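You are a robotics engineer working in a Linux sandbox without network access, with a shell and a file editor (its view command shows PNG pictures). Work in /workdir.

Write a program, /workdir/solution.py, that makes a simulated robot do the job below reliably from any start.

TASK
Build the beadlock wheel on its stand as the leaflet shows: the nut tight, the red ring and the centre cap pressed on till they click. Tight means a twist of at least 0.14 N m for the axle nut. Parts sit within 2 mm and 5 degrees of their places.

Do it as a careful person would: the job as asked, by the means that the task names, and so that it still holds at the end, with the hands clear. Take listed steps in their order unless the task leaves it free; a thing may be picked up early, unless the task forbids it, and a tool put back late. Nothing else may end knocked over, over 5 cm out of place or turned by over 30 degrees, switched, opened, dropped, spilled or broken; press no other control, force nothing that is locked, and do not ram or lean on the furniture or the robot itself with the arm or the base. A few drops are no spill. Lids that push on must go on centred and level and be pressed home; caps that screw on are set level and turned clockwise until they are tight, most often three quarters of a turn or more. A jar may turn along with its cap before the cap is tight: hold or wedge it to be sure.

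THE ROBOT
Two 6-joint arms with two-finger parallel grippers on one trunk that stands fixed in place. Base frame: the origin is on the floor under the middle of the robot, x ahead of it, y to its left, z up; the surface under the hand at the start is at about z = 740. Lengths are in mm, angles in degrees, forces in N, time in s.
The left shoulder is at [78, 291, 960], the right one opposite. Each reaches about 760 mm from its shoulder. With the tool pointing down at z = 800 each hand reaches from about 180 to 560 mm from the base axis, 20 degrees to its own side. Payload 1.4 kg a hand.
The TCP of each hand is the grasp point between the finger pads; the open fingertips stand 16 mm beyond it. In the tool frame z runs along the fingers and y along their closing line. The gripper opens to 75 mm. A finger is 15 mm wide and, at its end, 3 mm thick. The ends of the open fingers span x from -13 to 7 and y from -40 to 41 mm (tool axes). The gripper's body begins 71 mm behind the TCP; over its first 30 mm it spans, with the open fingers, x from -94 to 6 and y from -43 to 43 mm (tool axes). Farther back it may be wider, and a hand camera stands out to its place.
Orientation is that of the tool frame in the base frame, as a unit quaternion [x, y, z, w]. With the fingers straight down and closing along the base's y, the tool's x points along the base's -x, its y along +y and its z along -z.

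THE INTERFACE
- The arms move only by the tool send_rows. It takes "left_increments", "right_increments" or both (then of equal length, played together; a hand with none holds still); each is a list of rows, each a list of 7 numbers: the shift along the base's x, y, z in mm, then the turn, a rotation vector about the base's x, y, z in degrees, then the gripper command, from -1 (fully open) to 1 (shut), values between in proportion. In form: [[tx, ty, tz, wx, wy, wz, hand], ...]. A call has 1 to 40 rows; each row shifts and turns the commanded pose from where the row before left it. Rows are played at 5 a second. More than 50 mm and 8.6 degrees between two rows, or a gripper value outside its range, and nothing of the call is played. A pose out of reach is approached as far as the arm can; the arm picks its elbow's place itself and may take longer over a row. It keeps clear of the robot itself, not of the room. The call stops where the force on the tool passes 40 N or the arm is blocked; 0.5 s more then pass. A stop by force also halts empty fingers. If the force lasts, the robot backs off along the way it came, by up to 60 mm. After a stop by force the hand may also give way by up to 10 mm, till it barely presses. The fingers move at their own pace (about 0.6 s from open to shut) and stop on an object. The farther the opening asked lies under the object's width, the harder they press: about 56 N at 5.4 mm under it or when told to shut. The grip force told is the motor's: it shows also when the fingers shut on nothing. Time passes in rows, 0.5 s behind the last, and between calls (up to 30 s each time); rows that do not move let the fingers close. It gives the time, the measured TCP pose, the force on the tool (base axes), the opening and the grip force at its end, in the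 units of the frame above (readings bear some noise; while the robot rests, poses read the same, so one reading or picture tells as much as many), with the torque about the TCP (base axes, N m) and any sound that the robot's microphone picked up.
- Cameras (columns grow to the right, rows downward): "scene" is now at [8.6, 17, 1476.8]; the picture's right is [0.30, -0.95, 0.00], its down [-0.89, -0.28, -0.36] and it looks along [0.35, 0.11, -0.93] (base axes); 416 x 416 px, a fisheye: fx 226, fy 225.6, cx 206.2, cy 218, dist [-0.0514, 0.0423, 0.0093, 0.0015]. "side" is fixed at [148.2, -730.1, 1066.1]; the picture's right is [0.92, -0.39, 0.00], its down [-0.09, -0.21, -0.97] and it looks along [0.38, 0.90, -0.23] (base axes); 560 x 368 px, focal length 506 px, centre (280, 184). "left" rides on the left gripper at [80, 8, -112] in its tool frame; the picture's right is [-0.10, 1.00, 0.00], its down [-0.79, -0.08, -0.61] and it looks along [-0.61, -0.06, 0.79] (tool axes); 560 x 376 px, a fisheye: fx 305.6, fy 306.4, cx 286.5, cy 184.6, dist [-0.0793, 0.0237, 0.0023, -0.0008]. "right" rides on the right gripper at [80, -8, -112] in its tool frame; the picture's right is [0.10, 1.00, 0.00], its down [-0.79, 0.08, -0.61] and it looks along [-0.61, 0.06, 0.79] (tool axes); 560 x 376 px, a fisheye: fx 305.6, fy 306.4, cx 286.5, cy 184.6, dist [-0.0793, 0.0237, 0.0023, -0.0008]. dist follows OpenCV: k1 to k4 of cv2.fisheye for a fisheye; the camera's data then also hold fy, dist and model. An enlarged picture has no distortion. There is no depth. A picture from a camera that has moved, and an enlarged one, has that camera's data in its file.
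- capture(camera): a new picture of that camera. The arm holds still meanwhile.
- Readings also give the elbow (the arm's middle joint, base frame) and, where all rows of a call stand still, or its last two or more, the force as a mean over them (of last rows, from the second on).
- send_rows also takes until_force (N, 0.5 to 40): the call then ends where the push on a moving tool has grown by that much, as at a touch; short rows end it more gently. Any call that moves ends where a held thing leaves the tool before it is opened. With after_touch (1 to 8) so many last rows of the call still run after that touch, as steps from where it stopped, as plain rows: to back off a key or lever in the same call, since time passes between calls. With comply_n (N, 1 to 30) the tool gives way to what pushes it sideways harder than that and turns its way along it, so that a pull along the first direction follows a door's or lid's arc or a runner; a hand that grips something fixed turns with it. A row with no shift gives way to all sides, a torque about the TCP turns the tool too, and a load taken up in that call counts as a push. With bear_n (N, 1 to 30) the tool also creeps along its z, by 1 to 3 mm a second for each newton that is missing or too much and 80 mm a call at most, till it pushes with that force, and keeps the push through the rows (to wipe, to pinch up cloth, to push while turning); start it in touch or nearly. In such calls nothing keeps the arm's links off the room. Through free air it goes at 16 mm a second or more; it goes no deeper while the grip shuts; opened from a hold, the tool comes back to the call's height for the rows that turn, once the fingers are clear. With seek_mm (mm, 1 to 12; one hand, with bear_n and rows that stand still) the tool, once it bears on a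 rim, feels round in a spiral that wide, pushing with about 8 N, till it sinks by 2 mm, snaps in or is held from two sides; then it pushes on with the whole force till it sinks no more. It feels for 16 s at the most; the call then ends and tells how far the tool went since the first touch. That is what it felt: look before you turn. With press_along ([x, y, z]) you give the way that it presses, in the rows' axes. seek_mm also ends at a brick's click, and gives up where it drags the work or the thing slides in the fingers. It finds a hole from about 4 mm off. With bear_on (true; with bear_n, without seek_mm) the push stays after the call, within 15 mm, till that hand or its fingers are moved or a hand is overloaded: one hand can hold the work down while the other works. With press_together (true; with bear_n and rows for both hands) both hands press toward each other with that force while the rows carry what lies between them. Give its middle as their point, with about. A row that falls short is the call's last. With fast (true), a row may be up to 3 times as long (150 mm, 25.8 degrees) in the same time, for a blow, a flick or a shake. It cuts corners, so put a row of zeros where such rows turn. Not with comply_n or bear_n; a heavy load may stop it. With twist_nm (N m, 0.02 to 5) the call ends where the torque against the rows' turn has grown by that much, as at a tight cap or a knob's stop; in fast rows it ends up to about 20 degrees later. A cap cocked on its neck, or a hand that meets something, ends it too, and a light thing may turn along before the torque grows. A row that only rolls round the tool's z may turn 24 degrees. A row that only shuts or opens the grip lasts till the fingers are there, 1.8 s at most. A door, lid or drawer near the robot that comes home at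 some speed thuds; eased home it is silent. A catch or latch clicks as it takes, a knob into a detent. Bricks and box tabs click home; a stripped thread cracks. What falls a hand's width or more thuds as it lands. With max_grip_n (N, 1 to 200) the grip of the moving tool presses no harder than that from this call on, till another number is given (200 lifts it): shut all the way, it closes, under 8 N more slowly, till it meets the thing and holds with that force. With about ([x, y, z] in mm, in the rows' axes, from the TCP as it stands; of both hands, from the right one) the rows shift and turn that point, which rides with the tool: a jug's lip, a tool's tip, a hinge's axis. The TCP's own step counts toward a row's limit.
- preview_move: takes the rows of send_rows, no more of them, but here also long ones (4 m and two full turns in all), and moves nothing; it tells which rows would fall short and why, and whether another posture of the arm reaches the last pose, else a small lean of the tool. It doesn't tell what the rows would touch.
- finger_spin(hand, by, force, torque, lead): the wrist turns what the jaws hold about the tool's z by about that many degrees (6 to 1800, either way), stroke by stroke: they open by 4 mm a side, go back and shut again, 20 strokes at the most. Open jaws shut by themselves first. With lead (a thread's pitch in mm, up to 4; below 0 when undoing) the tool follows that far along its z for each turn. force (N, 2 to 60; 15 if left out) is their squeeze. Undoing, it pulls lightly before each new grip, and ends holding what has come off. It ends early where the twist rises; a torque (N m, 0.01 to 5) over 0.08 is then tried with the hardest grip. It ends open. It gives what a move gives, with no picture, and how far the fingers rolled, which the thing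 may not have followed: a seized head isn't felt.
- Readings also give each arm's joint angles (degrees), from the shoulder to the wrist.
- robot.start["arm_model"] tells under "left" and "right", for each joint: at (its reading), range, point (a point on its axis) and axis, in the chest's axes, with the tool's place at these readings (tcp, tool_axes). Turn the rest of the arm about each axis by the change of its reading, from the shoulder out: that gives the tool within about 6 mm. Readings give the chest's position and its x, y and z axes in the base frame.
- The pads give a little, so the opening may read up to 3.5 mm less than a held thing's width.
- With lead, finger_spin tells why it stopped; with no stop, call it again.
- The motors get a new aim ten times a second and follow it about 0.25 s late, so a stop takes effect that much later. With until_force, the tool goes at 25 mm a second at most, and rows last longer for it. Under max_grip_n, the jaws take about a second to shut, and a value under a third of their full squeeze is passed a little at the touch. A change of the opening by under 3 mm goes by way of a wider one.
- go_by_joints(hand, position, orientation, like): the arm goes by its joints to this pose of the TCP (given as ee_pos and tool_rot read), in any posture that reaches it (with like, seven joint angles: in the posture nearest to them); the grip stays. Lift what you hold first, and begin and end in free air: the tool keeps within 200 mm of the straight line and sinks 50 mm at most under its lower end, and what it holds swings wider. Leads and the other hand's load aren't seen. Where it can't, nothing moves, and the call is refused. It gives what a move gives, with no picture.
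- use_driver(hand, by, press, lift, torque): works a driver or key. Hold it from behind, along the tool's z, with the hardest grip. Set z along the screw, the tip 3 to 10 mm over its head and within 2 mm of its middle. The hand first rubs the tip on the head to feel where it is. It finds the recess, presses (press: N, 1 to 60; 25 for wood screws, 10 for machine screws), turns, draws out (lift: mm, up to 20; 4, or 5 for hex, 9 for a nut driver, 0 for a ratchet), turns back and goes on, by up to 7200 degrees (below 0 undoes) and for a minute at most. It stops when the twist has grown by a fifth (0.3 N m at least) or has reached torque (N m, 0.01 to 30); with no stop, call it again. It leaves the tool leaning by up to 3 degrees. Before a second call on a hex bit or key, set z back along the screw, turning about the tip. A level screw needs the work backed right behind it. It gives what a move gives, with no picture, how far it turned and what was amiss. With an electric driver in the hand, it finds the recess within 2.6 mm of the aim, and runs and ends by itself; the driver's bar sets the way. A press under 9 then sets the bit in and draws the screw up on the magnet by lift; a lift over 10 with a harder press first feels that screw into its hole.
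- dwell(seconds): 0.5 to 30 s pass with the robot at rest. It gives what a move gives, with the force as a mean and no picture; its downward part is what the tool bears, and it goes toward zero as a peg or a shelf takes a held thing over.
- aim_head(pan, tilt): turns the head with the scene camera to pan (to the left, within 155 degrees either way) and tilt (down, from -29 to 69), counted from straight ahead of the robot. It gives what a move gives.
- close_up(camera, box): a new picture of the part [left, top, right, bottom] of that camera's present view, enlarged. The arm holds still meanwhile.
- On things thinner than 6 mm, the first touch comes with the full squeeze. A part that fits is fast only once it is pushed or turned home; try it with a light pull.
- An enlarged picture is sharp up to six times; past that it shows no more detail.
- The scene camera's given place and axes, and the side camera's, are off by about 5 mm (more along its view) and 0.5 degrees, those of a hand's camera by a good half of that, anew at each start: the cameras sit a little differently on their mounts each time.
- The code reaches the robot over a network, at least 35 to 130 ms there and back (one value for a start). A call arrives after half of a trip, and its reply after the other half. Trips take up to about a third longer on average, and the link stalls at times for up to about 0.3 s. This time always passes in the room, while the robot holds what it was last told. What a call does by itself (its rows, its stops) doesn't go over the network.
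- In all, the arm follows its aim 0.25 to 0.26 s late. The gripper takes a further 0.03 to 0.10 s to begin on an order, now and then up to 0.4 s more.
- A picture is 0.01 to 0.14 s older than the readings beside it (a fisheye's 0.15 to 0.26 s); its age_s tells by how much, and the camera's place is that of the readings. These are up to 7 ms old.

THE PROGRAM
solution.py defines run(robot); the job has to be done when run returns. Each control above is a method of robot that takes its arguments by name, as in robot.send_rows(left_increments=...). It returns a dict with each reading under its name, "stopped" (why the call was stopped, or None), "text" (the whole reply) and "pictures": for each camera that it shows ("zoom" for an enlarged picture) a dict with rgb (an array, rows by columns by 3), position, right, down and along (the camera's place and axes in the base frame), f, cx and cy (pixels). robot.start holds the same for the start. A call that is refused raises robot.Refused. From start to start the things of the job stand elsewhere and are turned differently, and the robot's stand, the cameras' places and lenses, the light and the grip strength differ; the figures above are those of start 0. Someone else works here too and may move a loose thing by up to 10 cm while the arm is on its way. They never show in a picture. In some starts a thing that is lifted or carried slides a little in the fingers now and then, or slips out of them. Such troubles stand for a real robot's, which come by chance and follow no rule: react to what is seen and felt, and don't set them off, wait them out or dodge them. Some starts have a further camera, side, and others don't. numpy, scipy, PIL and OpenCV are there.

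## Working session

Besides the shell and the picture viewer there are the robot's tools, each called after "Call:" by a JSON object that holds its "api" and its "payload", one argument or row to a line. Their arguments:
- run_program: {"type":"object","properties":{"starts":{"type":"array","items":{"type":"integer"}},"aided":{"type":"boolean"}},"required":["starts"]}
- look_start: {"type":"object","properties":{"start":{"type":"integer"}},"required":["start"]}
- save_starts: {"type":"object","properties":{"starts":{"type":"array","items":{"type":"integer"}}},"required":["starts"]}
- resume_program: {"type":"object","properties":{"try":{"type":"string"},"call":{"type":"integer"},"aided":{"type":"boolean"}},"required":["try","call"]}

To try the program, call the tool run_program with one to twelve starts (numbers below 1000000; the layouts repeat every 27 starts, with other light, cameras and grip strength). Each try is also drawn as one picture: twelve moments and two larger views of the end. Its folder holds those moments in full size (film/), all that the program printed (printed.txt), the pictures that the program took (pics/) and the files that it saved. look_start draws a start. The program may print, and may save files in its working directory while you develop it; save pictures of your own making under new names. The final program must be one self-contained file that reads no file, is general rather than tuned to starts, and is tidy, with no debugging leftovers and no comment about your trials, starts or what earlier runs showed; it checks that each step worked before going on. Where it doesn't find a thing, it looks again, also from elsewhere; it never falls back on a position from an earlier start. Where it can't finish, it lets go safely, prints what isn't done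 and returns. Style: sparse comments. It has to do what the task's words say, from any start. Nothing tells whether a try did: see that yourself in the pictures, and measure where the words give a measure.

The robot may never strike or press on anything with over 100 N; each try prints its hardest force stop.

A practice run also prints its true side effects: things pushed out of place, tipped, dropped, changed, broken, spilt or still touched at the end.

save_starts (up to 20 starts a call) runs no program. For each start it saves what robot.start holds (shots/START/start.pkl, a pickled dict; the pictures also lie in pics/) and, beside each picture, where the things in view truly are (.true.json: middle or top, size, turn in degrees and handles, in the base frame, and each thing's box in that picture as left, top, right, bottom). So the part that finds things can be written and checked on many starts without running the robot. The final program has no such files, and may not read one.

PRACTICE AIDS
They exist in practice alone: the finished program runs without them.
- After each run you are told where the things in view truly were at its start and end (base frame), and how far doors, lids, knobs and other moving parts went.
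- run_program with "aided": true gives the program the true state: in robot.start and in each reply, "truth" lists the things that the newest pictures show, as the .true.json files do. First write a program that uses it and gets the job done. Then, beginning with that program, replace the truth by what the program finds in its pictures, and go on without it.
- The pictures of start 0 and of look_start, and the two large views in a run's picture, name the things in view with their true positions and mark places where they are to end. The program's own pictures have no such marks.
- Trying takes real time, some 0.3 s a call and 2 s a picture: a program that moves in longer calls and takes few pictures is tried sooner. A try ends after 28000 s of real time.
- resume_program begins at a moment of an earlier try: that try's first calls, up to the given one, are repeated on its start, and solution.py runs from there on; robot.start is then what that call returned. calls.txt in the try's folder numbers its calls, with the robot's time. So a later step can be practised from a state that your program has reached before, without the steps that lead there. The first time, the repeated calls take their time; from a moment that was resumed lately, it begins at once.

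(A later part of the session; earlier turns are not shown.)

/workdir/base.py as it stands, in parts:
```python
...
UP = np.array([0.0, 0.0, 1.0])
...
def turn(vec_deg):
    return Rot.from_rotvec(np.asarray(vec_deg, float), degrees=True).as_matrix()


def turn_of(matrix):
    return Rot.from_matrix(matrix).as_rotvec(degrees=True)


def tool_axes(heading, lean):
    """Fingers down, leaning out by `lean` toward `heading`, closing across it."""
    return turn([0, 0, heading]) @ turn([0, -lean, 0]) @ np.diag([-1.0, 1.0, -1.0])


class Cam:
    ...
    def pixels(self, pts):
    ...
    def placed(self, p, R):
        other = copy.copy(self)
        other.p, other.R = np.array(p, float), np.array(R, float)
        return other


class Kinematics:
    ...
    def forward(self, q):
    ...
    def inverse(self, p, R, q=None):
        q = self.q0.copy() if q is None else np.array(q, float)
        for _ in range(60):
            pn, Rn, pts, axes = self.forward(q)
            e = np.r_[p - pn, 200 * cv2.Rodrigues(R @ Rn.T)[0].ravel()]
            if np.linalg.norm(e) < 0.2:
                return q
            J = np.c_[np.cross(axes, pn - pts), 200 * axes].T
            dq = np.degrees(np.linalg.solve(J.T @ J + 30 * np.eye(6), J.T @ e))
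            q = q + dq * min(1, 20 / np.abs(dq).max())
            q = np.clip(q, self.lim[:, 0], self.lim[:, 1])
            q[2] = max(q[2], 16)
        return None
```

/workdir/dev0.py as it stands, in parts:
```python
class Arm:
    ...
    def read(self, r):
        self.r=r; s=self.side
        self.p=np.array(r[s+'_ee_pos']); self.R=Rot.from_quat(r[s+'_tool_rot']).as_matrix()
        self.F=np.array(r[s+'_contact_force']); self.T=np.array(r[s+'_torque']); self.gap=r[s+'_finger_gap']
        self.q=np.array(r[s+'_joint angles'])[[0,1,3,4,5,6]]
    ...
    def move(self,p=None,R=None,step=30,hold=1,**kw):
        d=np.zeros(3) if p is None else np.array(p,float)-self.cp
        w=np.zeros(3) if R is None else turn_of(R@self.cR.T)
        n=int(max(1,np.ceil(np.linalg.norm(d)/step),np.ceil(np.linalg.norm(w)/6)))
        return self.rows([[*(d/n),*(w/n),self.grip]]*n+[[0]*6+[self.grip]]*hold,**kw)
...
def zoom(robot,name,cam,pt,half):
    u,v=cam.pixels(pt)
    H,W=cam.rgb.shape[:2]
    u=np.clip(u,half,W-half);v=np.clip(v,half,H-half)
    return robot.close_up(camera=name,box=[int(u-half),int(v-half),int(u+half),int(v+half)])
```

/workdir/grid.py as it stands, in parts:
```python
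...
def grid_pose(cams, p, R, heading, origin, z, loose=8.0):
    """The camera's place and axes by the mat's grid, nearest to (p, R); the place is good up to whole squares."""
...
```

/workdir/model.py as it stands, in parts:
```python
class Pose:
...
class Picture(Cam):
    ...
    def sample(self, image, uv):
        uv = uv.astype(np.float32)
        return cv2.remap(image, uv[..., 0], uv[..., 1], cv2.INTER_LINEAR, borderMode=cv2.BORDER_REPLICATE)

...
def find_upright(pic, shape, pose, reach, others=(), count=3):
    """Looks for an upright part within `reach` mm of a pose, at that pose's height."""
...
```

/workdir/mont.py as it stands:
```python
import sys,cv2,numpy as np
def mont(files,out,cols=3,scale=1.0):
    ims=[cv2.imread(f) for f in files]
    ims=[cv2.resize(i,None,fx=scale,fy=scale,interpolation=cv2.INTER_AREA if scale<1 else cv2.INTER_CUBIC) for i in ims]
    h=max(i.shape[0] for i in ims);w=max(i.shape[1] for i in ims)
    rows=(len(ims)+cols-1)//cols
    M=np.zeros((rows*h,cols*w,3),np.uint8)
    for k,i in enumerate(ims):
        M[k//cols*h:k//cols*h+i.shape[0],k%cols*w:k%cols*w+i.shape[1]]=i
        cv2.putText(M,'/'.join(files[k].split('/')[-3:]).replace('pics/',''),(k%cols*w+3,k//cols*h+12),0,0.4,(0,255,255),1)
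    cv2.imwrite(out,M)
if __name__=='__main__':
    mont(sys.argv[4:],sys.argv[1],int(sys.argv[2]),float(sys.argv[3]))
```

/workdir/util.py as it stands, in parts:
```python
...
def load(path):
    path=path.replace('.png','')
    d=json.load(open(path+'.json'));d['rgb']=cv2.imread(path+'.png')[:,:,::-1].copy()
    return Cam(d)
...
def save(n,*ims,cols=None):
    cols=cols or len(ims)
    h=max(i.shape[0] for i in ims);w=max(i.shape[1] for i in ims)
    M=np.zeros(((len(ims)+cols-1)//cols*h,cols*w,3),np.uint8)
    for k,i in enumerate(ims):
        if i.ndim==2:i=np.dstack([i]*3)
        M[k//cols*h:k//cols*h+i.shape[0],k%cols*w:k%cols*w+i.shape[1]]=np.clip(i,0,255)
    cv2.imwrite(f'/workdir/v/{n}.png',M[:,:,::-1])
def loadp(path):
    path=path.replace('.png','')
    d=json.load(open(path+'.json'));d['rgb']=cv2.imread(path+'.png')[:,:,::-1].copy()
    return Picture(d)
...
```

Call:
{"api": "run_program", "payload": {
  "starts": [2]
}}

```text
start 2: the program ran to its end; ended at 238 s after 187 calls; force stops 0; side effects: none; picture: runs/006_start2/film.png
truly, at the start (base frame, mm): hexagon hub middle [350.0, 168.0, 758.0], turned -35.0 degrees; back rim half middle [320.0, 329.0, 748.0], turned 13.0 degrees; brass weight ring middle [381.0, -103.0, 753.0], turned 50.0 degrees; crawler tyre middle [472.0, 311.0, 762.0], turned -101.0 degrees; front rim half middle [467.0, 32.0, 753.0], turned -161.0 degrees; axle nut middle [365.0, 72.0, 748.0], turned -16.0 degrees; beadlock ring middle [583.0, 102.0, 743.0], turned -93.0 degrees; centre cap middle [312.0, 68.0, 745.0], turned -90.0 degrees; wheel stand middle [465.0, 165.0, 776.0], turned -90.0 degrees; printed bumper middle [420.0, -185.0, 749.0], turned -6.0 degrees; brown mailer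 left inner wall middle [402.0, -299.0, 741.0], turned to -0.0 degrees (shut 90.0, open 0.0); brown mailer left wall top middle [402.0, -330.0, 741.0], turned to -0.0 degrees (shut 90.0, open 0.0); brown mailer left front ear middle [323.0, -373.0, 741.0], turned to -0.0 degrees (shut 90.0, open 0.0); brown mailer left outer wall middle [402.0, -363.0, 741.0], turned to -0.0 degrees (shut 90.0, open 0.0); door lever middle [139.0, 572.0, 1021.0], turned to -0.0 degrees (shut 0.0, open 40.0); wheel leaflet middle [740.0, 110.0, 873.0], turned -90.0 degrees
truly, at the end (base frame, mm): hexagon hub middle [350.0, 168.0, 758.0], turned -35.0 degrees; back rim half middle [320.0, 329.0, 748.0], turned 13.0 degrees; brass weight ring middle [381.0, -103.0, 753.0], turned 50.0 degrees; crawler tyre middle [472.0, 311.0, 762.0], turned -101.0 degrees; front rim half middle [467.0, 32.0, 753.0], turned -161.0 degrees; axle nut middle [365.0, 72.0, 748.0], turned -16.0 degrees; beadlock ring middle [583.0, 102.0, 743.0], turned -93.0 degrees; centre cap middle [312.0, 68.0, 745.0], turned -90.0 degrees; printed bumper middle [420.0, -185.0, 749.0], turned -6.0 degrees; wheel stand middle [465.0, 165.0, 776.0], turned -90.0 degrees; brown mailer left inner wall middle [402.0, -299.0, 741.0], turned to -0.0 degrees (shut 90.0, open 0.0); brown mailer left wall top middle [402.0, -330.0, 741.0], turned to -0.0 degrees (shut 90.0, open 0.0); brown mailer left outer wall middle [402.0, -363.0, 741.0], turned to -0.0 degrees (shut 90.0, open 0.0); brown mailer left front ear middle [323.0, -373.0, 741.0], turned to -0.0 degrees (shut 90.0, open 0.0); brown mailer left back ear middle [481.0, -373.0, 741.0], turned to 0.0 degrees (shut 90.0, open 0.0); brown mailer left lid wing middle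 [562.0, -382.0, 741.0], turned to 0.0 degrees (shut 90.0, open 0.0)
truly, parts that move: brown mailer left inner wall turns from 90 (shut) to 0 (open) degrees: -0 at the start, -0 to -0 on the way, -0 at the end; brown mailer left wall top turns from 90 (shut) to 0 (open) degrees: -0 at the start, -0 to -0 on the way, -0 at the end; brown mailer left front ear turns from 90 (shut) to 0 (open) degrees: -0 at the start, -0 to -0 on the way, -0 at the end; brown mailer left outer wall turns from 90 (shut) to 0 (open) degrees: -0 at the start, -0 to -0 on the way, -0 at the end; door lever turns from 0 (shut) to 40 (open) degrees: -0 at the start, -0 to -0 on the way, -0 at the end; brown mailer front wall turns from 90 (shut) to 0 (open) degrees: 0 at the start, 0 to 0 on the way, 0 at the end; brown mailer left back ear turns from 90 (shut) to 0 (open) degrees: 0 at the start, 0 to 0 on the way, 0 at the end; brown mailer left lid wing turns from 90 (shut) to 0 (open) degrees: 0 at the start, 0 to 0 on the way, 0 at the end
 t 227.4 p [398.1 -89.8 903.9] err [-1.9  0.2  3.9] [ 1.  -0.3  0.3] F [-5.7 -2.6 -1.8] T [ 0.07 -0.02  0.02] gap 75.0 q [30.5 39.1 69.2 70.9 89.3 10.1] None []
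 t 229.9 p [398.6 -89.9 903.9] err [-1.4  0.1  3.9] [ 0.9 -0.4  0.2] F [-4.  -2.3 -0.3] T [ 0.01 -0.01  0.01] gap 0.0 q [30.5 39.1 69.2 70.9 89.4 10.2] None []
 t 235.5 p [399.4 -90.1 892.4] err [-0.6 -0.1 -7.6] [-0.5  1.5 -0.6] F [4.9 4.2 0.6] T [ 0.02  0.06 -0.01] gap 74.5 q [ 37.5  34.3  79.9  67.3  89.6 -71.7] None []
 t 238.0 p [398.9 -90.7 891.9] err [-1.1 -0.7 -8.1] [-0.5  1.5 -0.5] F [ 4.3  2.8 -0.4] T [-0.04  0.05 -0.03] gap 22.9 q [ 37.6  34.2  80.1  67.2  89.6 -71.9] None []
```

```bash
cd /workdir; ls runs/006_start2; cd runs/006_start2/pics; ls *zoom.png | wc -l; python3 ../../../mont.py /workdir/v/a.png 3 0.85 $(ls *zoom*.png | tail -12)
```

```text
calls.txt
film
film.png
log.json
pics
printed.txt
solution.py
54
```

View /workdir/v/a.png

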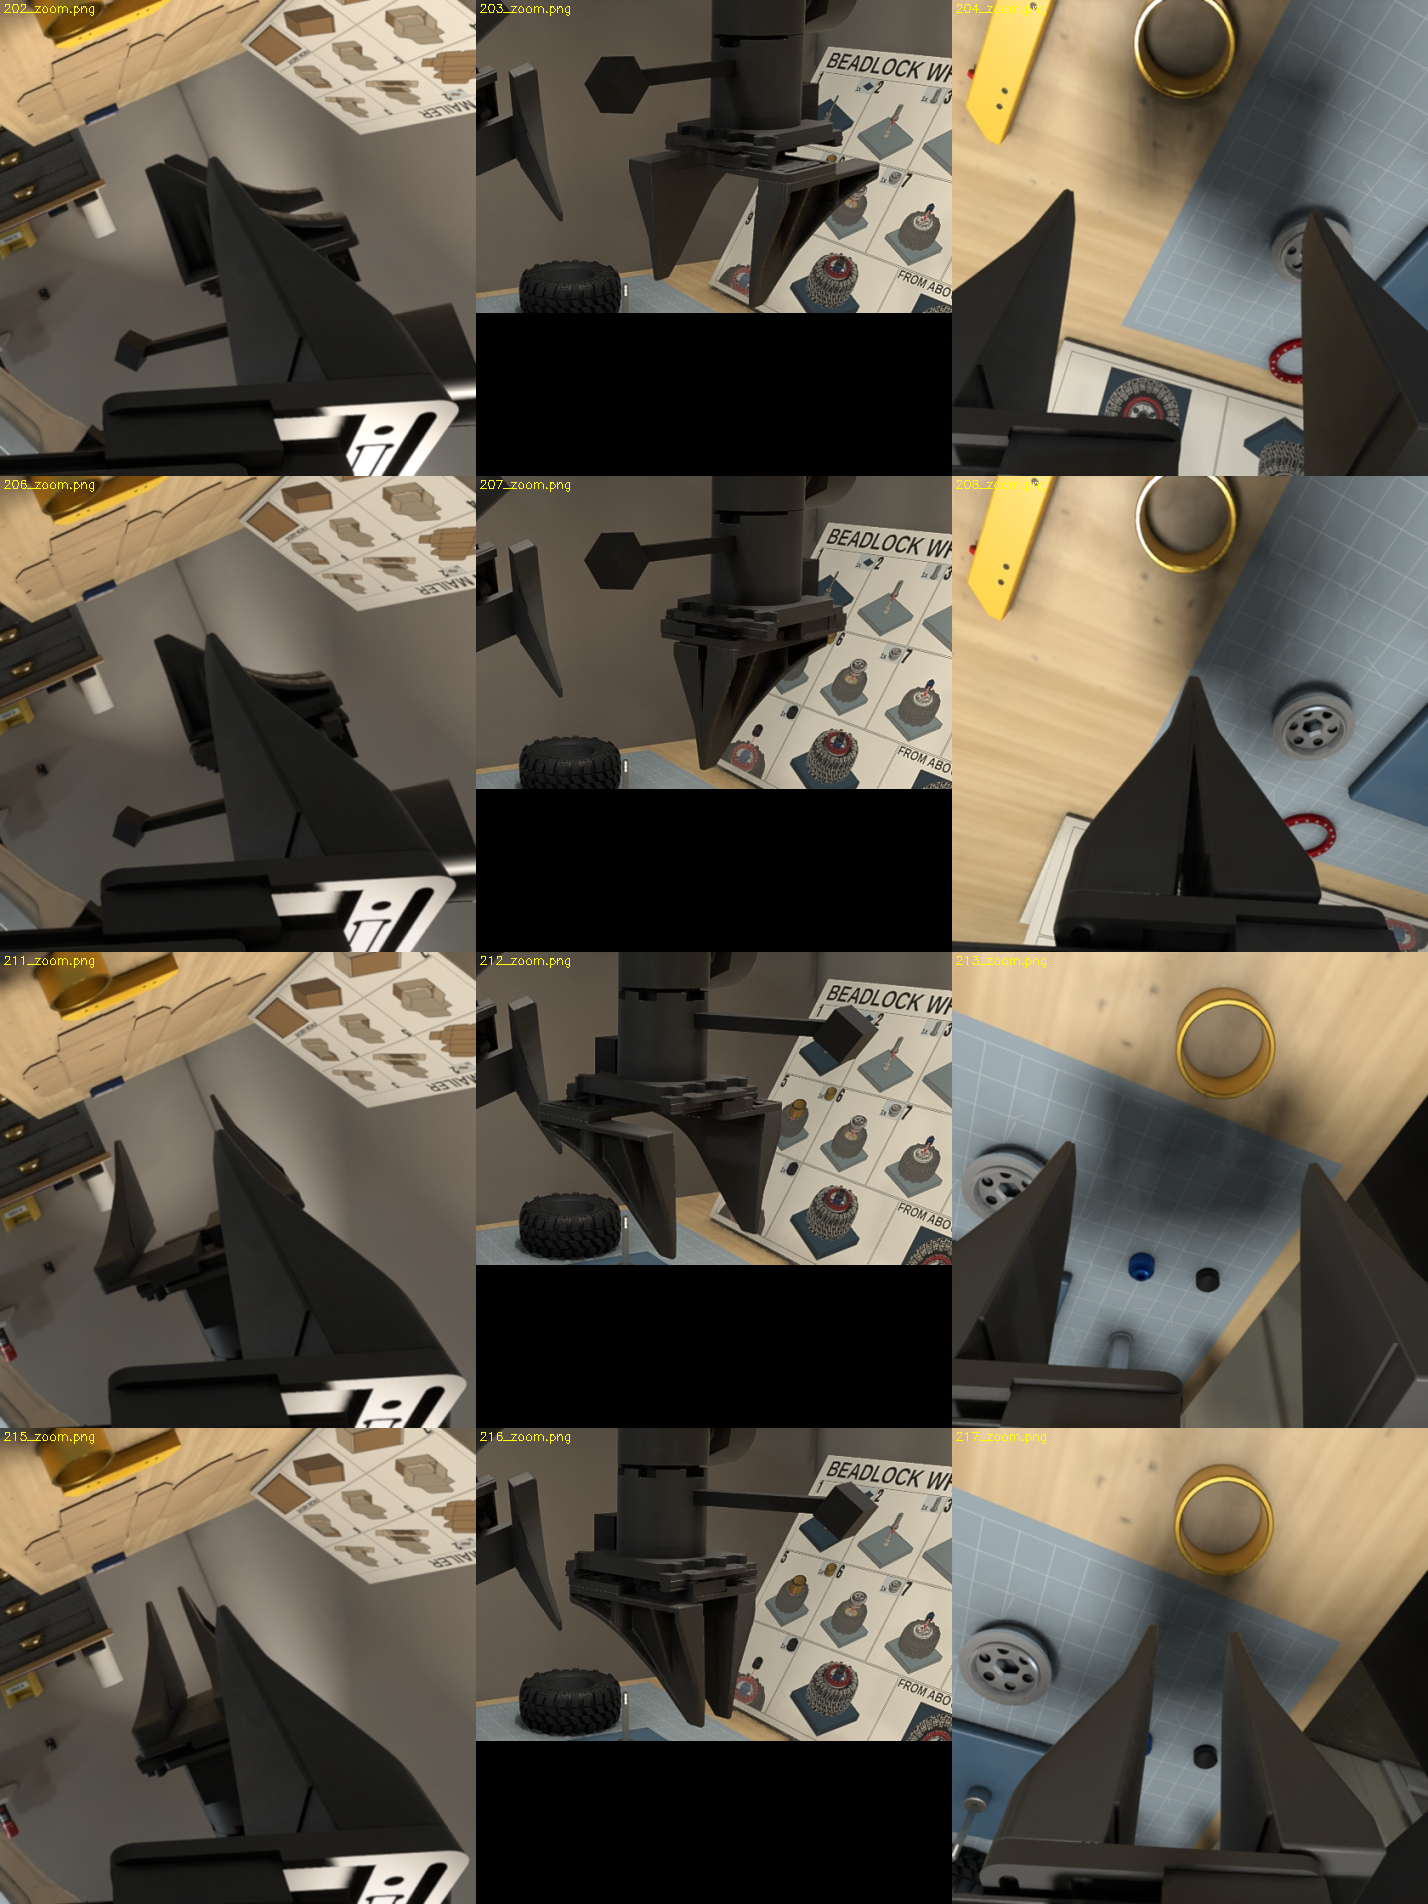

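```bash
cd /workdir; cat > t5.py <<'E'
from util import *
import pickle
log=json.load(open('runs/006_start2/log.json'))
fs=sorted(glob.glob('runs/006_start2/pics/*zoom.png'))[:len(log)]
st=pickle.load(open('shots/2/start.pkl','rb'))
K=Kinematics(st['arm_model']['left'],st['chest position'])
D=[]
P={'HUB':[350,168],'BACK':[320,329],'TYRE':[472,311],'FRONT':[467,32],'NUT':[365,72],'RING':[583,102],'CAP':[312,68],'AXLE':[465,165],'BRASS':[381,-103]}
for f,l in zip(fs,log):
    c=loadp(f);n=l[0]
    r=grid_pose([c],c.p,turn([-1,.3,2.6])@c.R,0,np.array([440,170]),740.3,6)
    if r is None: print(n,None);continue
    p,R,i=r
    c2=c.placed(p,R)
    pose,sc=find_upright(c2,globals()[n],Pose([*P[n],740]),28)
    k=np.round((pose.p[:2]-P[n])/20)*20
    p=p-np.r_[k,0]
    print(n,f[-12:-9],np.array(l[1]),p-c.p,turn_of(R@c.R.T),i['n'],round(i['share'],2),pose.p[:2]-k-P[n],round(pose.yaw%60),round(sc,2))
    D.append(dict(n=n,f=f,p=p,R=R,q=np.array(l[1]),rp=c.p,rR=c.R,i=i,pose=Pose(pose.p-np.r_[k,0],pose.R).__dict__,l=l))
pickle.dump(D,open('D.pkl','wb'))
E
python3 t5.py
```

```text
HUB 006 [ 20.2  18.2 116.3  44.9  89.9 -78.5] [-7.23 10.26 -1.75] [-1.29 -0.67  3.19] 4170 0.92 [0.49 0.56] 25 0.5
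HUB 011 [  7.1  -1.4 137.1  34.4  79.  -52.3] [-7.77  2.97 -2.26] [-1.22 -0.39  2.5 ] 4884 0.89 [0.28 0.59] 25 0.47
HUB 015 [ 22.9  13.9 122.   43.7  89.3  -1.7] [-6.72  0.17 -0.69] [-0.99 -0.19  3.08] 4356 0.9 [0.15 0.43] 26 0.5
HUB 020 [23.4 41.4 87.6 72.4 89.8 -1.1] [-6.15  0.54 -1.04] [-0.17 -0.93  3.41] 4343 0.94 [0.76 0.17] 27 0.51
HUB 025 [ 39.4  -4.2 139.7  34.5 100.8  49. ] [-3.34 -3.79  0.43] [-1.45  0.32  2.82] 4158 0.84 [0.49 0.21] 25 0.43
HUB 030 [ 28.6  15.8 119.5  44.1  90.7  78.1] [ 1.6  -3.3   2.22] [-1.03  0.16  2.72] 4455 0.86 [0.26 0.04] 25 0.46
BACK 034 [  0.1 -10.8 141.6  40.3  88.5   1.3] [-4.75 -2.71 -1.07] [-1.45 -0.6   2.59] 3301 0.92 [0.08 1.18] 44 0.35
BACK 039 [ 11.3   7.5 123.2  54.6  90.6  46.8] [ 0.24 -2.95  1.8 ] [-1.05 -0.48  3.19] 3119 0.89 [-0.11  1.08] 43 0.29
BACK 044 [ 7.3 37.2 91.8 77.9 87.1 41.7] [ 0.67 -3.42 -0.12] [ 0.07 -0.8   3.14] 2870 0.92 [0.01 1.3 ] 12 0.28
BACK 049 [ 15.5  11.3 119.5  52.9  81.5 117.2] [7.4  3.86 4.18] [-1.38  0.04  3.16] 2419 0.81 [-0.3   0.86] 43 0.37
TYRE 054 [  9.2  43.8  68.9  65.5  98.2 -43.6] [-8.5   4.01 -3.01] [-1.43 -0.89  2.77] 4139 0.79 [-0.15  1.07] 60 0.43
TYRE 059 [  2.9  21.5 102.8  47.2  91.1 -10.4] [-5.98 -0.76 -1.15] [-1.37 -0.54  2.54] 3078 0.85 [-1.3   0.98] 0 0.58
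TYRE 063 [ 9.4 42.7 69.8 74.6 93.5 31.6] [-0.74 -1.03  0.63] [-0.99 -0.52  3.3 ] 3573 0.89 [-0.73  0.26] 60 0.37
TYRE 068 [20.7 27.5 93.8 59.7 98.7 78.3] [ 3.81 -1.4   1.97] [-1.45 -0.11  3.17] 2519 0.65 [-1.12 -1.  ] 60 0.41
TYRE 073 [ 12.   42.4  69.9  71.9  83.5 108. ] [7.3  2.81 4.23] [-1.35  0.24  2.86] 1979 0.55 [ 0.26 -0.66] 0 0.57
FRONT 078 [ 32.6  53.3  55.2  63.5  90.1 -13.5] [-6.63  4.5  -2.9 ] [-0.8   0.3   3.01] 4469 0.91 [ 0.85 -0.83] 19 0.34
FRONT 083 [35.3 64.3 32.2 79.6 92.3  0.4] [-5.64  2.74 -2.87] [-0.79  0.32  3.  ] 4405 0.91 [ 1.45 -0.09] 19 0.31
FRONT 087 [ 44.6  42.5  73.4  53.3 105.   43.3] [-2.85 -1.36 -2.44] [-1.19  0.52  2.74] 4620 0.9 [1.94 0.5 ] 19 0.33
FRONT 092 [ 41.9  63.6  32.9  80.7 100.7  63.8] [-1.66 -3.64 -2.1 ] [-0.88  0.4   2.7 ] 4266 0.88 [1.41 1.07] 19 0.3
NUT 097 [  29.2   31.9   89.    59.9   79.8 -101. ] [-3.24 10.58 -1.97] [-0.79 -0.08  2.89] 4865 0.96 [-0.01  0.65] 0 0.5
NUT 102 [ 21.3   6.8 124.8  32.2  70.  -67.5] [-6.42  6.44 -2.16] [-1.11  0.37  2.3 ] 4200 0.97 [-0.19  0.79] 60 0.45
NUT 106 [ 38.4  17.  109.4  42.2  88.1 -17.1] [-7.91  3.98 -2.18] [-0.97  0.36  2.8 ] 4743 0.96 [-0.25  0.7 ] 60 0.52
NUT 111 [ 38.4  49.7  62.1  78.9  88.  -17.1] [-7.11  3.54 -2.45] [-0.23 -0.49  3.2 ] 4204 0.96 [-0.11  0.58] 0 0.44
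NUT 116 [ 55.9   7.7 123.7  31.1 108.7  32.3] [-5.97 -0.63 -2.75] [-1.27  0.73  2.51] 4883 0.93 [-0.34  0.48] 60 0.39
NUT 120 [ 48.1  31.1  88.1  57.5 101.   66.5] [-2.71 -4.14 -1.24] [-0.9   0.33  2.68] 4435 0.95 [-0.32  0.45] 0 0.41
RING 125 [ 12.   40.9  76.1  44.5  72.3 -59.4] [ -0.14  19.57 -10.26] [-4.89  1.48  0.84] 1056 0.28 [ 0.89 -6.43] 60 0.37
RING 130 [ 33.9  42.3  73.6  44.3 106.8  26. ] [-3.29 -0.06 -2.52] [-1.73  0.29  2.42] 2003 0.86 [1.03 0.72] 0 0.45
CAP 135 [  33.6   23.9  100.9   55.6   79.8 -102.1] [-3.04 11.26 -1.66] [-0.76 -0.09  2.99] 3947 0.97 [-0.66 -0.2 ] 60 0.54
CAP 139 [ 24.3   0.3 132.8  32.1  69.5 -70.3] [-6.2   6.95 -2.37] [-1.05  0.37  2.32] 4682 0.99 [-0.4  -0.46] 0 0.54
CAP 144 [ 44.    9.9 119.4  39.5  88.1 -17.3] [-7.92  4.27 -2.14] [-0.89  0.43  2.8 ] 4099 0.98 [-0.39  0.07] 60 0.56
CAP 148 [ 44.   38.8  79.6  71.9  88.  -17.4] [-7.26  4.41 -2.45] [-0.41 -0.49  3.19] 3718 0.97 [-0.21 -0.28] 0 0.59
CAP 153 [ 64.1   0.7 132.4  30.4 109.5  34.5] [-6.79 -0.52 -2.88] [-1.09  0.82  2.53] 3336 0.93 [0.07 0.05] 60 0.53
CAP 157 [ 54.8  23.6 100.4  52.9 100.9  67.4] [-3.78 -4.3  -1.73] [-0.73  0.4   2.67] 3058 0.95 [-0.47  0.04] 0 0.56
AXLE 162 [ 15.3  39.1  74.   65.4  79.9 -96.4] [-5.55  9.89 -1.54] [-1.09 -0.31  2.86] 5152 0.87 [-0.56 -1.34] 0 0.63
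AXLE 166 [  9.8  16.7 111.2  34.6  72.  -60.6] [-7.18  5.34 -2.66] [-1.42  0.16  2.27] 3650 0.8 [ 1.11 -1.88] 60 0.68
AXLE 171 [ 21.7  28.7  91.   48.8  88.5 -15.5] [-6.99  3.02 -1.7 ] [-1.34  0.05  2.78] 4679 0.7 [ 1.46 -0.49] 60 0.67
AXLE 175 [ 34.3  19.  108.2  34.8 107.8  28.7] [-4.05 -1.43 -2.16] [-1.72  0.12  2.48] 2593 0.73 [3.36 0.92] 0 0.71
AXLE 180 [ 27.7  41.1  70.6  64.3 100.9  64.4] [-0.01 -3.51  0.59] [-1.28 -0.01  2.68] 6254 0.86 [1.32 1.62] 60 0.41
BRASS 184 [ 40.1  34.4  85.6  42.1  71.4 -61.7] [-3.43  8.83 -2.8 ] [-0.12  0.98  2.6 ] 1204 0.99 [0.11 0.43] 0 0.51
BRASS 189 [ 51.8  49.3  57.9  61.   87.7 -18.6] [-7.    2.6  -3.96] [0.42 0.4  2.87] 729 0.96 [-0.22  0.6 ] 60 0.43
BRASS 193 [ 62.9  35.1  86.1  39.4 106.1  24.2] [-5.44  0.94 -7.35] [-0.67  0.65  2.47] 1055 0.99 [-0.35  0.41] 60 0.46
BRASS 197 [ 59.7  66.4  30.8  77.9 103.   54. ] [-5.32 -0.78 -6.12] [-0.7   0.43  2.5 ] 441 0.98 [0.04 0.33] 0 0.52
```

```bash
cd /workdir; cat > t6.py <<'E'
from util import *
import pickle
from scipy.ndimage import maximum_filter
D=[d for d in pickle.load(open('D.pkl','rb')) if d['i']['share']>0.5]
for f,n,dy in [('060','RING',0),('042','FRONT',0),('090','BRASS',0),('025','BACK',0),('019','BACK',0),('030','TYRE',0),('036','TYRE',0),('048','NUT',0),('054','NUT',0),('066','CAP',0),('007','HUB',0),('078','AXLE',0)]:
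    c=loadp(f'runs/005_start2/pics/{f}_zoom')
    p,R,i=grid_pose([c],c.p+(-6.5,1,-1),turn((-1.1,0.4,2.6))@c.R,0,np.array([440,170]),740.3,4)
    D.append(dict(n=n,f=f'runs/005_start2/pics/{f}_zoom',p=p,R=R))
def tomo(c,xy,rs,zs):
    a=np.linspace(0,2*np.pi,72,endpoint=False)
    P=np.stack(np.broadcast_arrays(xy[0]+rs[None,:,None]*np.cos(a),xy[1]+rs[None,:,None]*np.sin(a),740+zs[:,None,None]),-1)
    uv=c.pixels(P);t=np.roll(uv,1,2)-np.roll(uv,-1,2);t/=np.linalg.norm(t,axis=-1,keepdims=True)
    u=uv.reshape(len(zs),-1,2)
    GX=c.sample(c.gx,u).reshape(*uv.shape[:3],3);GY=c.sample(c.gy,u).reshape(*uv.shape[:3],3)
    n=np.linalg.norm(GX*t[...,1:]-GY*t[...,:1],axis=-1);l=np.linalg.norm(GX*t[...,:1]+GY*t[...,1:],axis=-1)
    return np.sqrt(np.minimum(np.maximum(n-3*l,0),0.3)).mean(-1)
XY={'HUB':([350.35,168.35],2,13,38),'BACK':([320,330],16,30,17),'TYRE':([471.5,311.2],20,56,47),'FRONT':([467.3,32.3],15,30,27),'NUT':([364.8,72.6],2,12,19),'RING':([583,102.5],18,31,9),'CAP':([311.7,67.9],4,12,13),'AXLE':([465,165],1,12,76),'BRASS':([380.9,-102.6],19,28,28)}
out=[]
for n,(xy,r0,rm,zm) in XY.items():
    cs=[loadp(d['f']).placed(d['p'],d['R']) for d in D if d['n']==n]
    xy=np.array(xy,float)
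    if n in('FRONT','RING','BACK','AXLE'):
        rs=np.arange(r0,rm,.2);zs=np.arange(0,min(zm,30),.3);best=(0,)
        for st in(.5,.25,.12):
            for d in itertools.product((-st,0,st),repeat=2):
                s=(np.mean([tomo(c,xy+d,rs,zs) for c in cs],0)**6).sum()
                if s>best[0]:best=(s,xy+d)
            xy=best[1]
    k=10 if n not in('TYRE','AXLE') else 5
    rs=np.arange(r0*k,rm*k)/k;zs=np.arange(-k,zm*k)/k
    m=np.mean([tomo(c,xy,rs,zs) for c in cs],0)
    pk=np.argwhere((m==maximum_filter(m,int(k*.8)+1))&(m>0.55*m.max()))
    pk=sorted(pk,key=lambda q:-m[q[0],q[1]])[:16]
    print(n,len(cs),xy,' '.join(f'({rs[j]:.1f},{zs[i]:.1f}:{m[i,j]*100:.0f})' for i,j in pk))
    im=cv2.applyColorMap((np.clip((m-np.median(m)*.5)/(m.max()-np.median(m)*.5),0,1)*255).astype(np.uint8),cv2.COLORMAP_INFERNO)[::-1,:,::-1].copy()
    im=cv2.resize(im,None,fx=1.5,fy=1.5);k*=1.5
    for r in range(5*(r0//5+1),rm,5):cv2.putText(im,f'|{r}',(int((r-r0)*k),im.shape[0]-2),0,.35,(0,255,0))
    for z in range(0,zm,5):cv2.putText(im,f'_{z}',(0,int(im.shape[0]-(z+1)*k)),0,.35,(0,255,0))
    out.append(np.pad(im,((600-im.shape[0],0),(0,6),(0,0))))
save('a',np.hstack(out))
E
time python3 t6.py
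```

```text
HUB 7 [350.35 168.35] (3.5,35.4:35)
BACK 6 [320.   329.87] (21.9,13.6:36) (23.9,11.2:34) (20.4,15.1:30) (27.9,4.3:27) (25.7,9.0:25) (28.8,1.8:23) (22.5,12.4:22)
TYRE 7 [471.5 311.2] (25.8,41.0:23) (49.6,41.6:18) (52.8,33.0:18) (52.8,31.0:17) (51.0,39.6:17) (53.4,23.8:16) (47.4,44.4:15) (52.0,36.0:14) (53.0,13.4:14) (52.8,28.4:14) (53.0,27.0:14) (53.4,15.0:14) (52.4,11.4:13)
FRONT 5 [467.43  32.05] (19.4,25.2:32) (28.0,21.0:29) (21.7,24.0:28) (20.6,25.3:22) (18.5,17.9:21) (28.2,18.0:20) (17.5,19.1:19)
NUT 8 [364.8  72.6] (3.4,17.2:50) (4.9,17.1:35) (6.0,16.1:35) (9.2,12.2:29)
RING 2 [583.37 102.63] (28.2,7.2:42) (29.0,6.5:38) (23.1,7.2:37) (22.3,6.3:35) (20.9,2.0:30) (19.5,3.1:28) (21.5,1.0:28) (29.9,2.0:26) (28.9,1.0:25) (25.5,8.9:25)
CAP 7 [311.7  67.9] (9.6,8.8:38) (7.4,11.2:33) (9.2,5.5:24) (9.4,0.0:22)
AXLE 6 [465.13 165.  ] (8.8,25.4:31) (2.6,26.0:17)
BRASS 5 [ 380.9 -102.6] (25.3,25.2:42) (24.6,25.9:34) (22.1,25.1:32) (22.9,26.0:29) (23.8,26.8:27) (24.6,-1.0:24)
real	2m11.856s
user	1m58.832s
sys	0m17.710s
```

View /workdir/v/a.png

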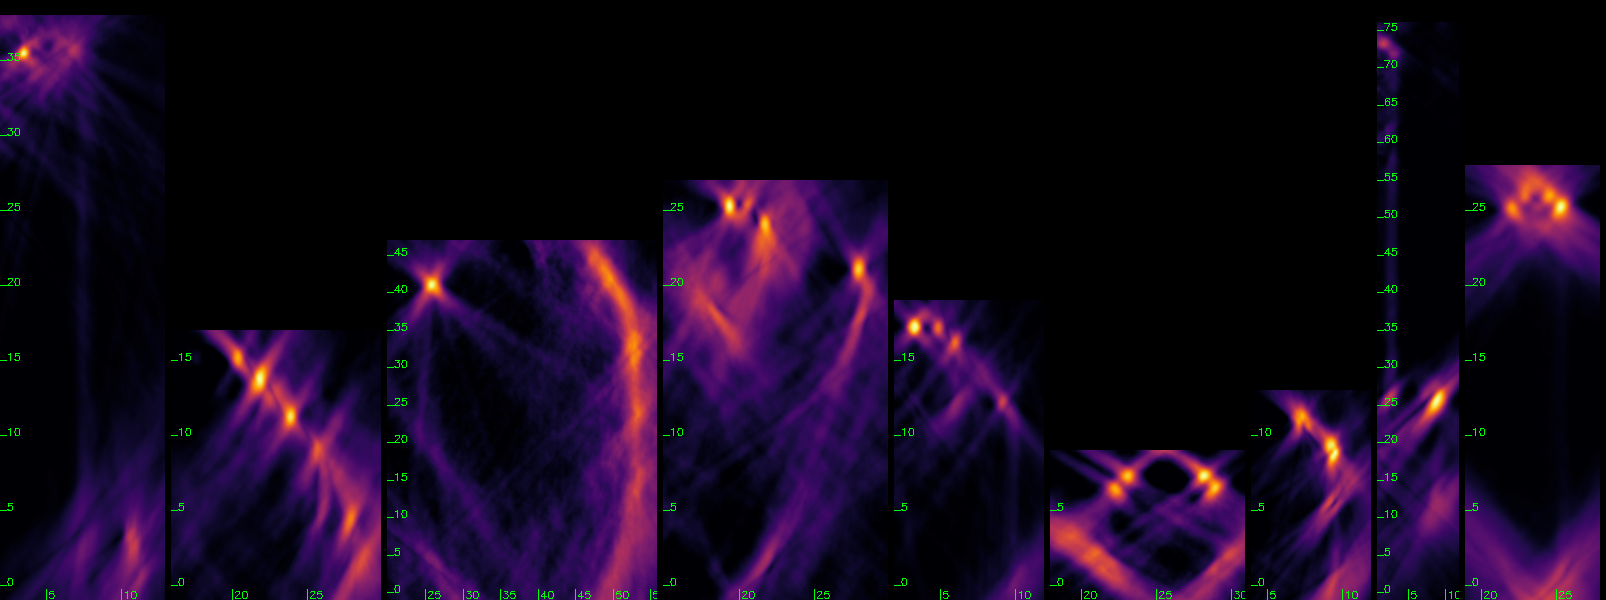

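```bash
cd /workdir; cat > t7.py <<'E'
from util import *
import pickle
from scipy.optimize import least_squares
D=[d for d in pickle.load(open('D.pkl','rb')) if d['i']['share']>0.5 and d['i']['n']>1500]
st=pickle.load(open('shots/2/start.pkl','rb'))
K=Kinematics(st['arm_model']['left'],st['chest position'])
for d in D:
    d['fk']=K.forward(d['q'])
    l=d['l'];d['tp']=np.array(l[2]);d['tR']=np.array(l[3])
    qr=K.inverse(d['tp'],d['tR'],d['q']);qc=K.inverse(np.array(l[4]),np.array(l[5]),d['q'])
    d['lag']=qc-qr if qc is not None else np.zeros(6)
def res(x,mode):
    o=[]
    for d in D:
        p,R,pts,ax=d['fk']
        com=(pts[3]+p)/2
        g=np.cross(com-pts,-UP);g=(g*ax).sum(1)/300
        dq=x[:6]+(x[18:24]*g if mode>0 else 0)+(x[24:30]*np.tanh(d['lag']/.15) if mode>1 else 0)
        w=dq@ax;t=np.radians(dq)@np.cross(ax,d['rp']-pts)
        t=t+d['tR']@x[6:9]+x[12:15]+np.cross(np.radians(x[15:18]),d['rp']-[400,150,740]);w=w+d['tR']@x[9:12]+x[15:18]
        o.append(np.r_[d['p']-d['rp']-t,4*(turn_of(d['R']@d['rR'].T)-w)])
    return np.array(o)
sig=np.r_[[2]*6,[3]*3,[.3]*3,[3]*3,[.2]*3,[1]*6,[.5]*6]
for mode in range(3):
    r=least_squares(lambda x:np.r_[res(x,mode).ravel()/.4,x/sig],np.zeros(30))
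    print(mode,res(r.x,mode).std(0)/[1,1,1,4,4,4]);print(r.x.reshape(5,6))
print(np.array([d['lag'] for d in D])[::2])
print(np.abs([d['lag'] for d in D]).mean(0))
E
python3 t7.py
```

```text
0 [0.53 0.71 0.38 0.13 0.17 0.15]
[[-0.63  0.85  0.22 -1.02 -1.63  2.4 ]
 [ 3.05 -0.32 -1.14 -0.3   0.21 -0.04]
 [ 0.63  4.24  5.66  0.25 -0.92 -0.11]
 [ 0.    0.    0.    0.    0.    0.  ]
 [ 0.    0.    0.    0.    0.    0.  ]]
1 [0.5  0.67 0.26 0.09 0.08 0.16]
[[-0.59  0.11  0.26 -0.5  -1.58  2.43]
 [ 3.32 -0.36 -0.13 -0.34  0.28 -0.04]
 [ 1.53  3.76  4.98  0.14 -1.   -0.11]
 [-0.    0.47 -0.31  2.28  1.23  0.88]
 [ 0.    0.    0.    0.    0.    0.  ]]
2 [0.46 0.68 0.25 0.08 0.07 0.16]
[[-0.58  0.14  0.3  -0.53 -1.59  2.45]
 [ 3.36 -0.38 -0.11 -0.33  0.31 -0.04]
 [ 1.66  3.8   5.2   0.14 -1.03 -0.11]
 [ 0.    0.46 -0.3   2.46  1.51  0.46]
 [ 0.01 -0.01 -0.04 -0.05 -0.02 -0.03]]
[[  0.14   0.72   0.36  -0.43   0.23  -0.58]
 [  0.4    0.54   0.71  -0.77   0.73   0.4 ]
 [  0.32   0.28   1.02  -1.1    0.71   0.28]
 [-32.11  -2.13   7.43  -3.92 -11.54 -61.04]
 [-14.67  -6.12  15.73 -14.41   3.36 -42.72]
 [-14.76  -7.83  18.65  -9.    -8.2  -35.49]
 [-11.99 -12.59  27.2  -21.67  -3.49 -32.76]
 [ -9.89  -9.29  22.26 -17.12   6.49 -29.38]
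 [ -2.86 -16.8   37.44 -16.71  -2.35  -1.3 ]
 [ -5.42 -12.43  30.09 -14.96 -10.77  14.23]
 [ -0.12   4.29   0.71   1.38   8.42  17.91]
 [ -2.39   6.21   0.75   4.31   2.31  16.37]
 [ -6.45  -4.06  15.16  -7.75 -10.94  13.36]
 [  3.1   -0.97   9.14  -8.65  10.26  21.27]
 [ -2.77   6.39   0.06   4.73   1.96  15.84]
 [ -6.32   0.25   5.4    0.92  -7.97  14.66]
 [  0.8    0.69   7.72  -6.8   10.13  19.08]
 [ -4.11   7.18  -2.71   7.09   1.46  14.73]
 [ -7.29  -3.85  15.55  -7.65 -10.78  12.5 ]]
[ 6.41  5.51 10.78  7.53  5.83 18.82]
```

```bash
cd /workdir; cat > e3.py <<'E'

def run(robot):
    import json
    st=robot.start
    A=[Arm(robot,'left'),Arm(robot,'right')]
    log=[]
    for a,p,h,lean in((A[0],[465,165,860],-18,20),(A[1],[380,-250,830],10,0)):
        a.K=Kinematics(st['arm_model'][a.side],st['chest position'])
        a.move(p,tool_axes(h,lean))
        a.q0=a.K.inverse(a.cp,a.cR,a.q)
    rng=np.random.default_rng(0)
    x=np.zeros(6)
    seq=[np.array([1,1,1,1,1,1.])*v for v in [.5,1,1.25,1.5,1.6,1.7,1.8,2,1,.6,.3,0,-.2,-.4,-.6,-.7,-.8,-1.5,-1.5,1.5]]
    for k in range(30):
        x=np.clip(x+rng.normal(0,1,6),-2.5,2.5);seq.append(x)
    for k,x in enumerate(seq):
        kw={}
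        for a in A:
            p,R,_,_=a.K.forward(a.q0+x)
            n=2
            kw[a.side+'_increments']=[[*map(float,(p-a.cp)/n),*map(float,turn_of(R@a.cR.T)/n),-1]]*n+[[0]*6+[-1]]*(k%2)
            a.cp,a.cR=p,R
        r=robot.send_rows(**kw)
        row=[x.tolist()]
        for a in A:
            a.read(r);row.append((a.K.inverse(a.p,a.R,a.q)-a.q0).tolist());row.append(np.r_[a.F,a.T].tolist())
        log.append(row)
    json.dump(log,open('log.json','w'))
E
sed -i 's/np.linalg.norm(e) < 0.2/np.linalg.norm(e) < 0.02/' base.py
cat base.py grid.py model.py dev0.py e3.py > solution.py
```

```text
(no output)
```

Call:
{"api": "run_program", "payload": {
  "starts": [2,24]
}}

```text
start 2: the program ran to its end; ended at 60 s after 52 calls; force stops 0; side effects: none; picture: runs/007_start2/film.png
truly, at the start (base frame, mm): hexagon hub middle [350.0, 168.0, 758.0], turned -35.0 degrees; back rim half middle [320.0, 329.0, 748.0], turned 13.0 degrees; brass weight ring middle [381.0, -103.0, 753.0], turned 50.0 degrees; crawler tyre middle [472.0, 311.0, 762.0], turned -101.0 degrees; front rim half middle [467.0, 32.0, 753.0], turned -161.0 degrees; axle nut middle [365.0, 72.0, 748.0], turned -16.0 degrees; beadlock ring middle [583.0, 102.0, 743.0], turned -93.0 degrees; centre cap middle [312.0, 68.0, 745.0], turned -90.0 degrees; wheel stand middle [465.0, 165.0, 776.0], turned -90.0 degrees; printed bumper middle [420.0, -185.0, 749.0], turned -6.0 degrees; brown mailer left inner wall middle [402.0, -299.0, 741.0], turned to -0.0 degrees (shut 90.0, open 0.0); brown mailer left wall top middle [402.0, -330.0, 741.0], turned to -0.0 degrees (shut 90.0, open 0.0); brown mailer left front ear middle [323.0, -373.0, 741.0], turned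 to -0.0 degrees (shut 90.0, open 0.0); brown mailer left outer wall middle [402.0, -363.0, 741.0], turned to -0.0 degrees (shut 90.0, open 0.0); door lever middle [139.0, 572.0, 1021.0], turned to -0.0 degrees (shut 0.0, open 40.0); wheel leaflet middle [740.0, 110.0, 873.0], turned -90.0 degrees
truly, at the end (base frame, mm): hexagon hub middle [350.0, 168.0, 758.0], turned -35.0 degrees; back rim half middle [320.0, 329.0, 748.0], turned 13.0 degrees; brass weight ring middle [381.0, -103.0, 753.0], turned 50.0 degrees; crawler tyre middle [472.0, 311.0, 762.0], turned -101.0 degrees; front rim half middle [467.0, 32.0, 753.0], turned -161.0 degrees; axle nut middle [365.0, 72.0, 748.0], turned -16.0 degrees; beadlock ring middle [583.0, 102.0, 743.0], turned -93.0 degrees; centre cap middle [312.0, 68.0, 745.0], turned -90.0 degrees; brown mailer left inner wall middle [402.0, -299.0, 741.0], turned to -0.0 degrees (shut 90.0, open 0.0); wheel stand middle [465.0, 165.0, 776.0], turned -90.0 degrees; printed bumper middle [420.0, -185.0, 749.0], turned -6.0 degrees; brown mailer left wall top middle [402.0, -330.0, 741.0], turned to -0.0 degrees (shut 90.0, open 0.0); brown mailer left outer wall middle [402.0, -363.0, 741.0], turned to -0.0 degrees (shut 90.0, open 0.0); brown mailer left front ear middle [323.0, -373.0, 741.0], turned to -0.0 degrees (shut 90.0, open 0.0); brown mailer left back ear middle [481.0, -373.0, 741.0], turned to 0.0 degrees (shut 90.0, open 0.0); brown mailer left lid wing middle [562.0, -382.0, 741.0], turned to 0.0 degrees (shut 90.0, open 0.0)
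truly, parts that move: brown mailer left inner wall turns from 90 (shut) to 0 (open) degrees: -0 at the start, -0 to -0 on the way, -0 at the end; brown mailer left wall top turns from 90 (shut) to 0 (open) degrees: -0 at the start, -0 to -0 on the way, -0 at the end; brown mailer left front ear turns from 90 (shut) to 0 (open) degrees: -0 at the start, -0 to -0 on the way, -0 at the end; brown mailer left outer wall turns from 90 (shut) to 0 (open) degrees: -0 at the start, -0 to -0 on the way, -0 at the end; door lever turns from 0 (shut) to 40 (open) degrees: -0 at the start, -0 to -0 on the way, -0 at the end; brown mailer left back ear turns from 90 (shut) to 0 (open) degrees: 0 at the start, 0 to 0 on the way, 0 at the end; brown mailer left lid wing turns from 90 (shut) to 0 (open) degrees: 0 at the start, 0 to 0 on the way, 0 at the end

start 24: the program ran to its end; ended at 62 s after 52 calls; force stops 0; side effects: none; picture: runs/007_start24/film.png
truly, at the start (base frame, mm): hexagon hub middle [585.0, 170.0, 758.0], turned 106.0 degrees; back rim half middle [343.0, 198.0, 748.0], turned 14.0 degrees; brass weight ring middle [309.0, 91.0, 753.0], turned 44.0 degrees; crawler tyre middle [540.0, 350.0, 762.0], turned -162.0 degrees; front rim half middle [547.0, 32.0, 753.0], turned 174.0 degrees; axle nut middle [602.0, 240.0, 748.0], turned -42.0 degrees; beadlock ring middle [554.0, -75.0, 743.0], turned 108.0 degrees; centre cap middle [413.0, 15.0, 745.0], turned 166.0 degrees; wheel stand middle [465.0, 165.0, 776.0], turned -90.0 degrees; printed bumper middle [420.0, -185.0, 749.0], turned -6.0 degrees; brown mailer left inner wall middle [402.0, -299.0, 741.0], turned to -0.0 degrees (shut 90.0, open 0.0); brown mailer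 left wall top middle [402.0, -330.0, 741.0], turned to -0.0 degrees (shut 90.0, open 0.0); door lever middle [139.0, 572.0, 1021.0], turned to -0.0 degrees (shut 0.0, open 40.0); brown mailer left front ear middle [323.0, -373.0, 741.0], turned to -0.0 degrees (shut 90.0, open 0.0); brown mailer left outer wall middle [402.0, -363.0, 741.0], turned to -0.0 degrees (shut 90.0, open 0.0); wheel leaflet middle [761.0, 149.0, 873.0], turned -98.0 degrees
truly, at the end (base frame, mm): hexagon hub middle [585.0, 170.0, 758.0], turned 106.0 degrees; back rim half middle [343.0, 198.0, 748.0], turned 14.0 degrees; brass weight ring middle [309.0, 91.0, 753.0], turned 44.0 degrees; crawler tyre middle [540.0, 350.0, 762.0], turned -162.0 degrees; front rim half middle [547.0, 32.0, 753.0], turned 174.0 degrees; axle nut middle [602.0, 240.0, 748.0], turned -42.0 degrees; beadlock ring middle [554.0, -75.0, 743.0], turned 108.0 degrees; centre cap middle [413.0, 15.0, 745.0], turned 166.0 degrees; brown mailer left inner wall middle [402.0, -299.0, 741.0], turned to -0.0 degrees (shut 90.0, open 0.0); wheel stand middle [465.0, 165.0, 776.0], turned -90.0 degrees; printed bumper middle [420.0, -185.0, 749.0], turned -6.0 degrees; brown mailer left wall top middle [402.0, -330.0, 741.0], turned to -0.0 degrees (shut 90.0, open 0.0); brown mailer left outer wall middle [402.0, -363.0, 741.0], turned to -0.0 degrees (shut 90.0, open 0.0); brown mailer left front ear middle [323.0, -373.0, 741.0], turned to -0.0 degrees (shut 90.0, open 0.0); brown mailer left back ear middle [481.0, -373.0, 741.0], turned to 0.0 degrees (shut 90.0, open 0.0); brown mailer left lid wing middle [562.0, -382.0, 741.0], turned to 0.0 degrees (shut 90.0, open 0.0)
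truly, parts that move: brown mailer left inner wall turns from 90 (shut) to 0 (open) degrees: -0 at the start, -0 to -0 on the way, -0 at the end; brown mailer left wall top turns from 90 (shut) to 0 (open) degrees: -0 at the start, -0 to -0 on the way, -0 at the end; door lever turns from 0 (shut) to 40 (open) degrees: -0 at the start, -0 to -0 on the way, -0 at the end; brown mailer left front ear turns from 90 (shut) to 0 (open) degrees: -0 at the start, -0 to -0 on the way, -0 at the end; brown mailer left outer wall turns from 90 (shut) to 0 (open) degrees: -0 at the start, -0 to -0 on the way, -0 at the end; brown mailer left back ear turns from 90 (shut) to 0 (open) degrees: 0 at the start, 0 to 0 on the way, 0 at the end; brown mailer left lid wing turns from 90 (shut) to 0 (open) degrees: 0 at the start, 0 to 0 on the way, 0 at the end
```

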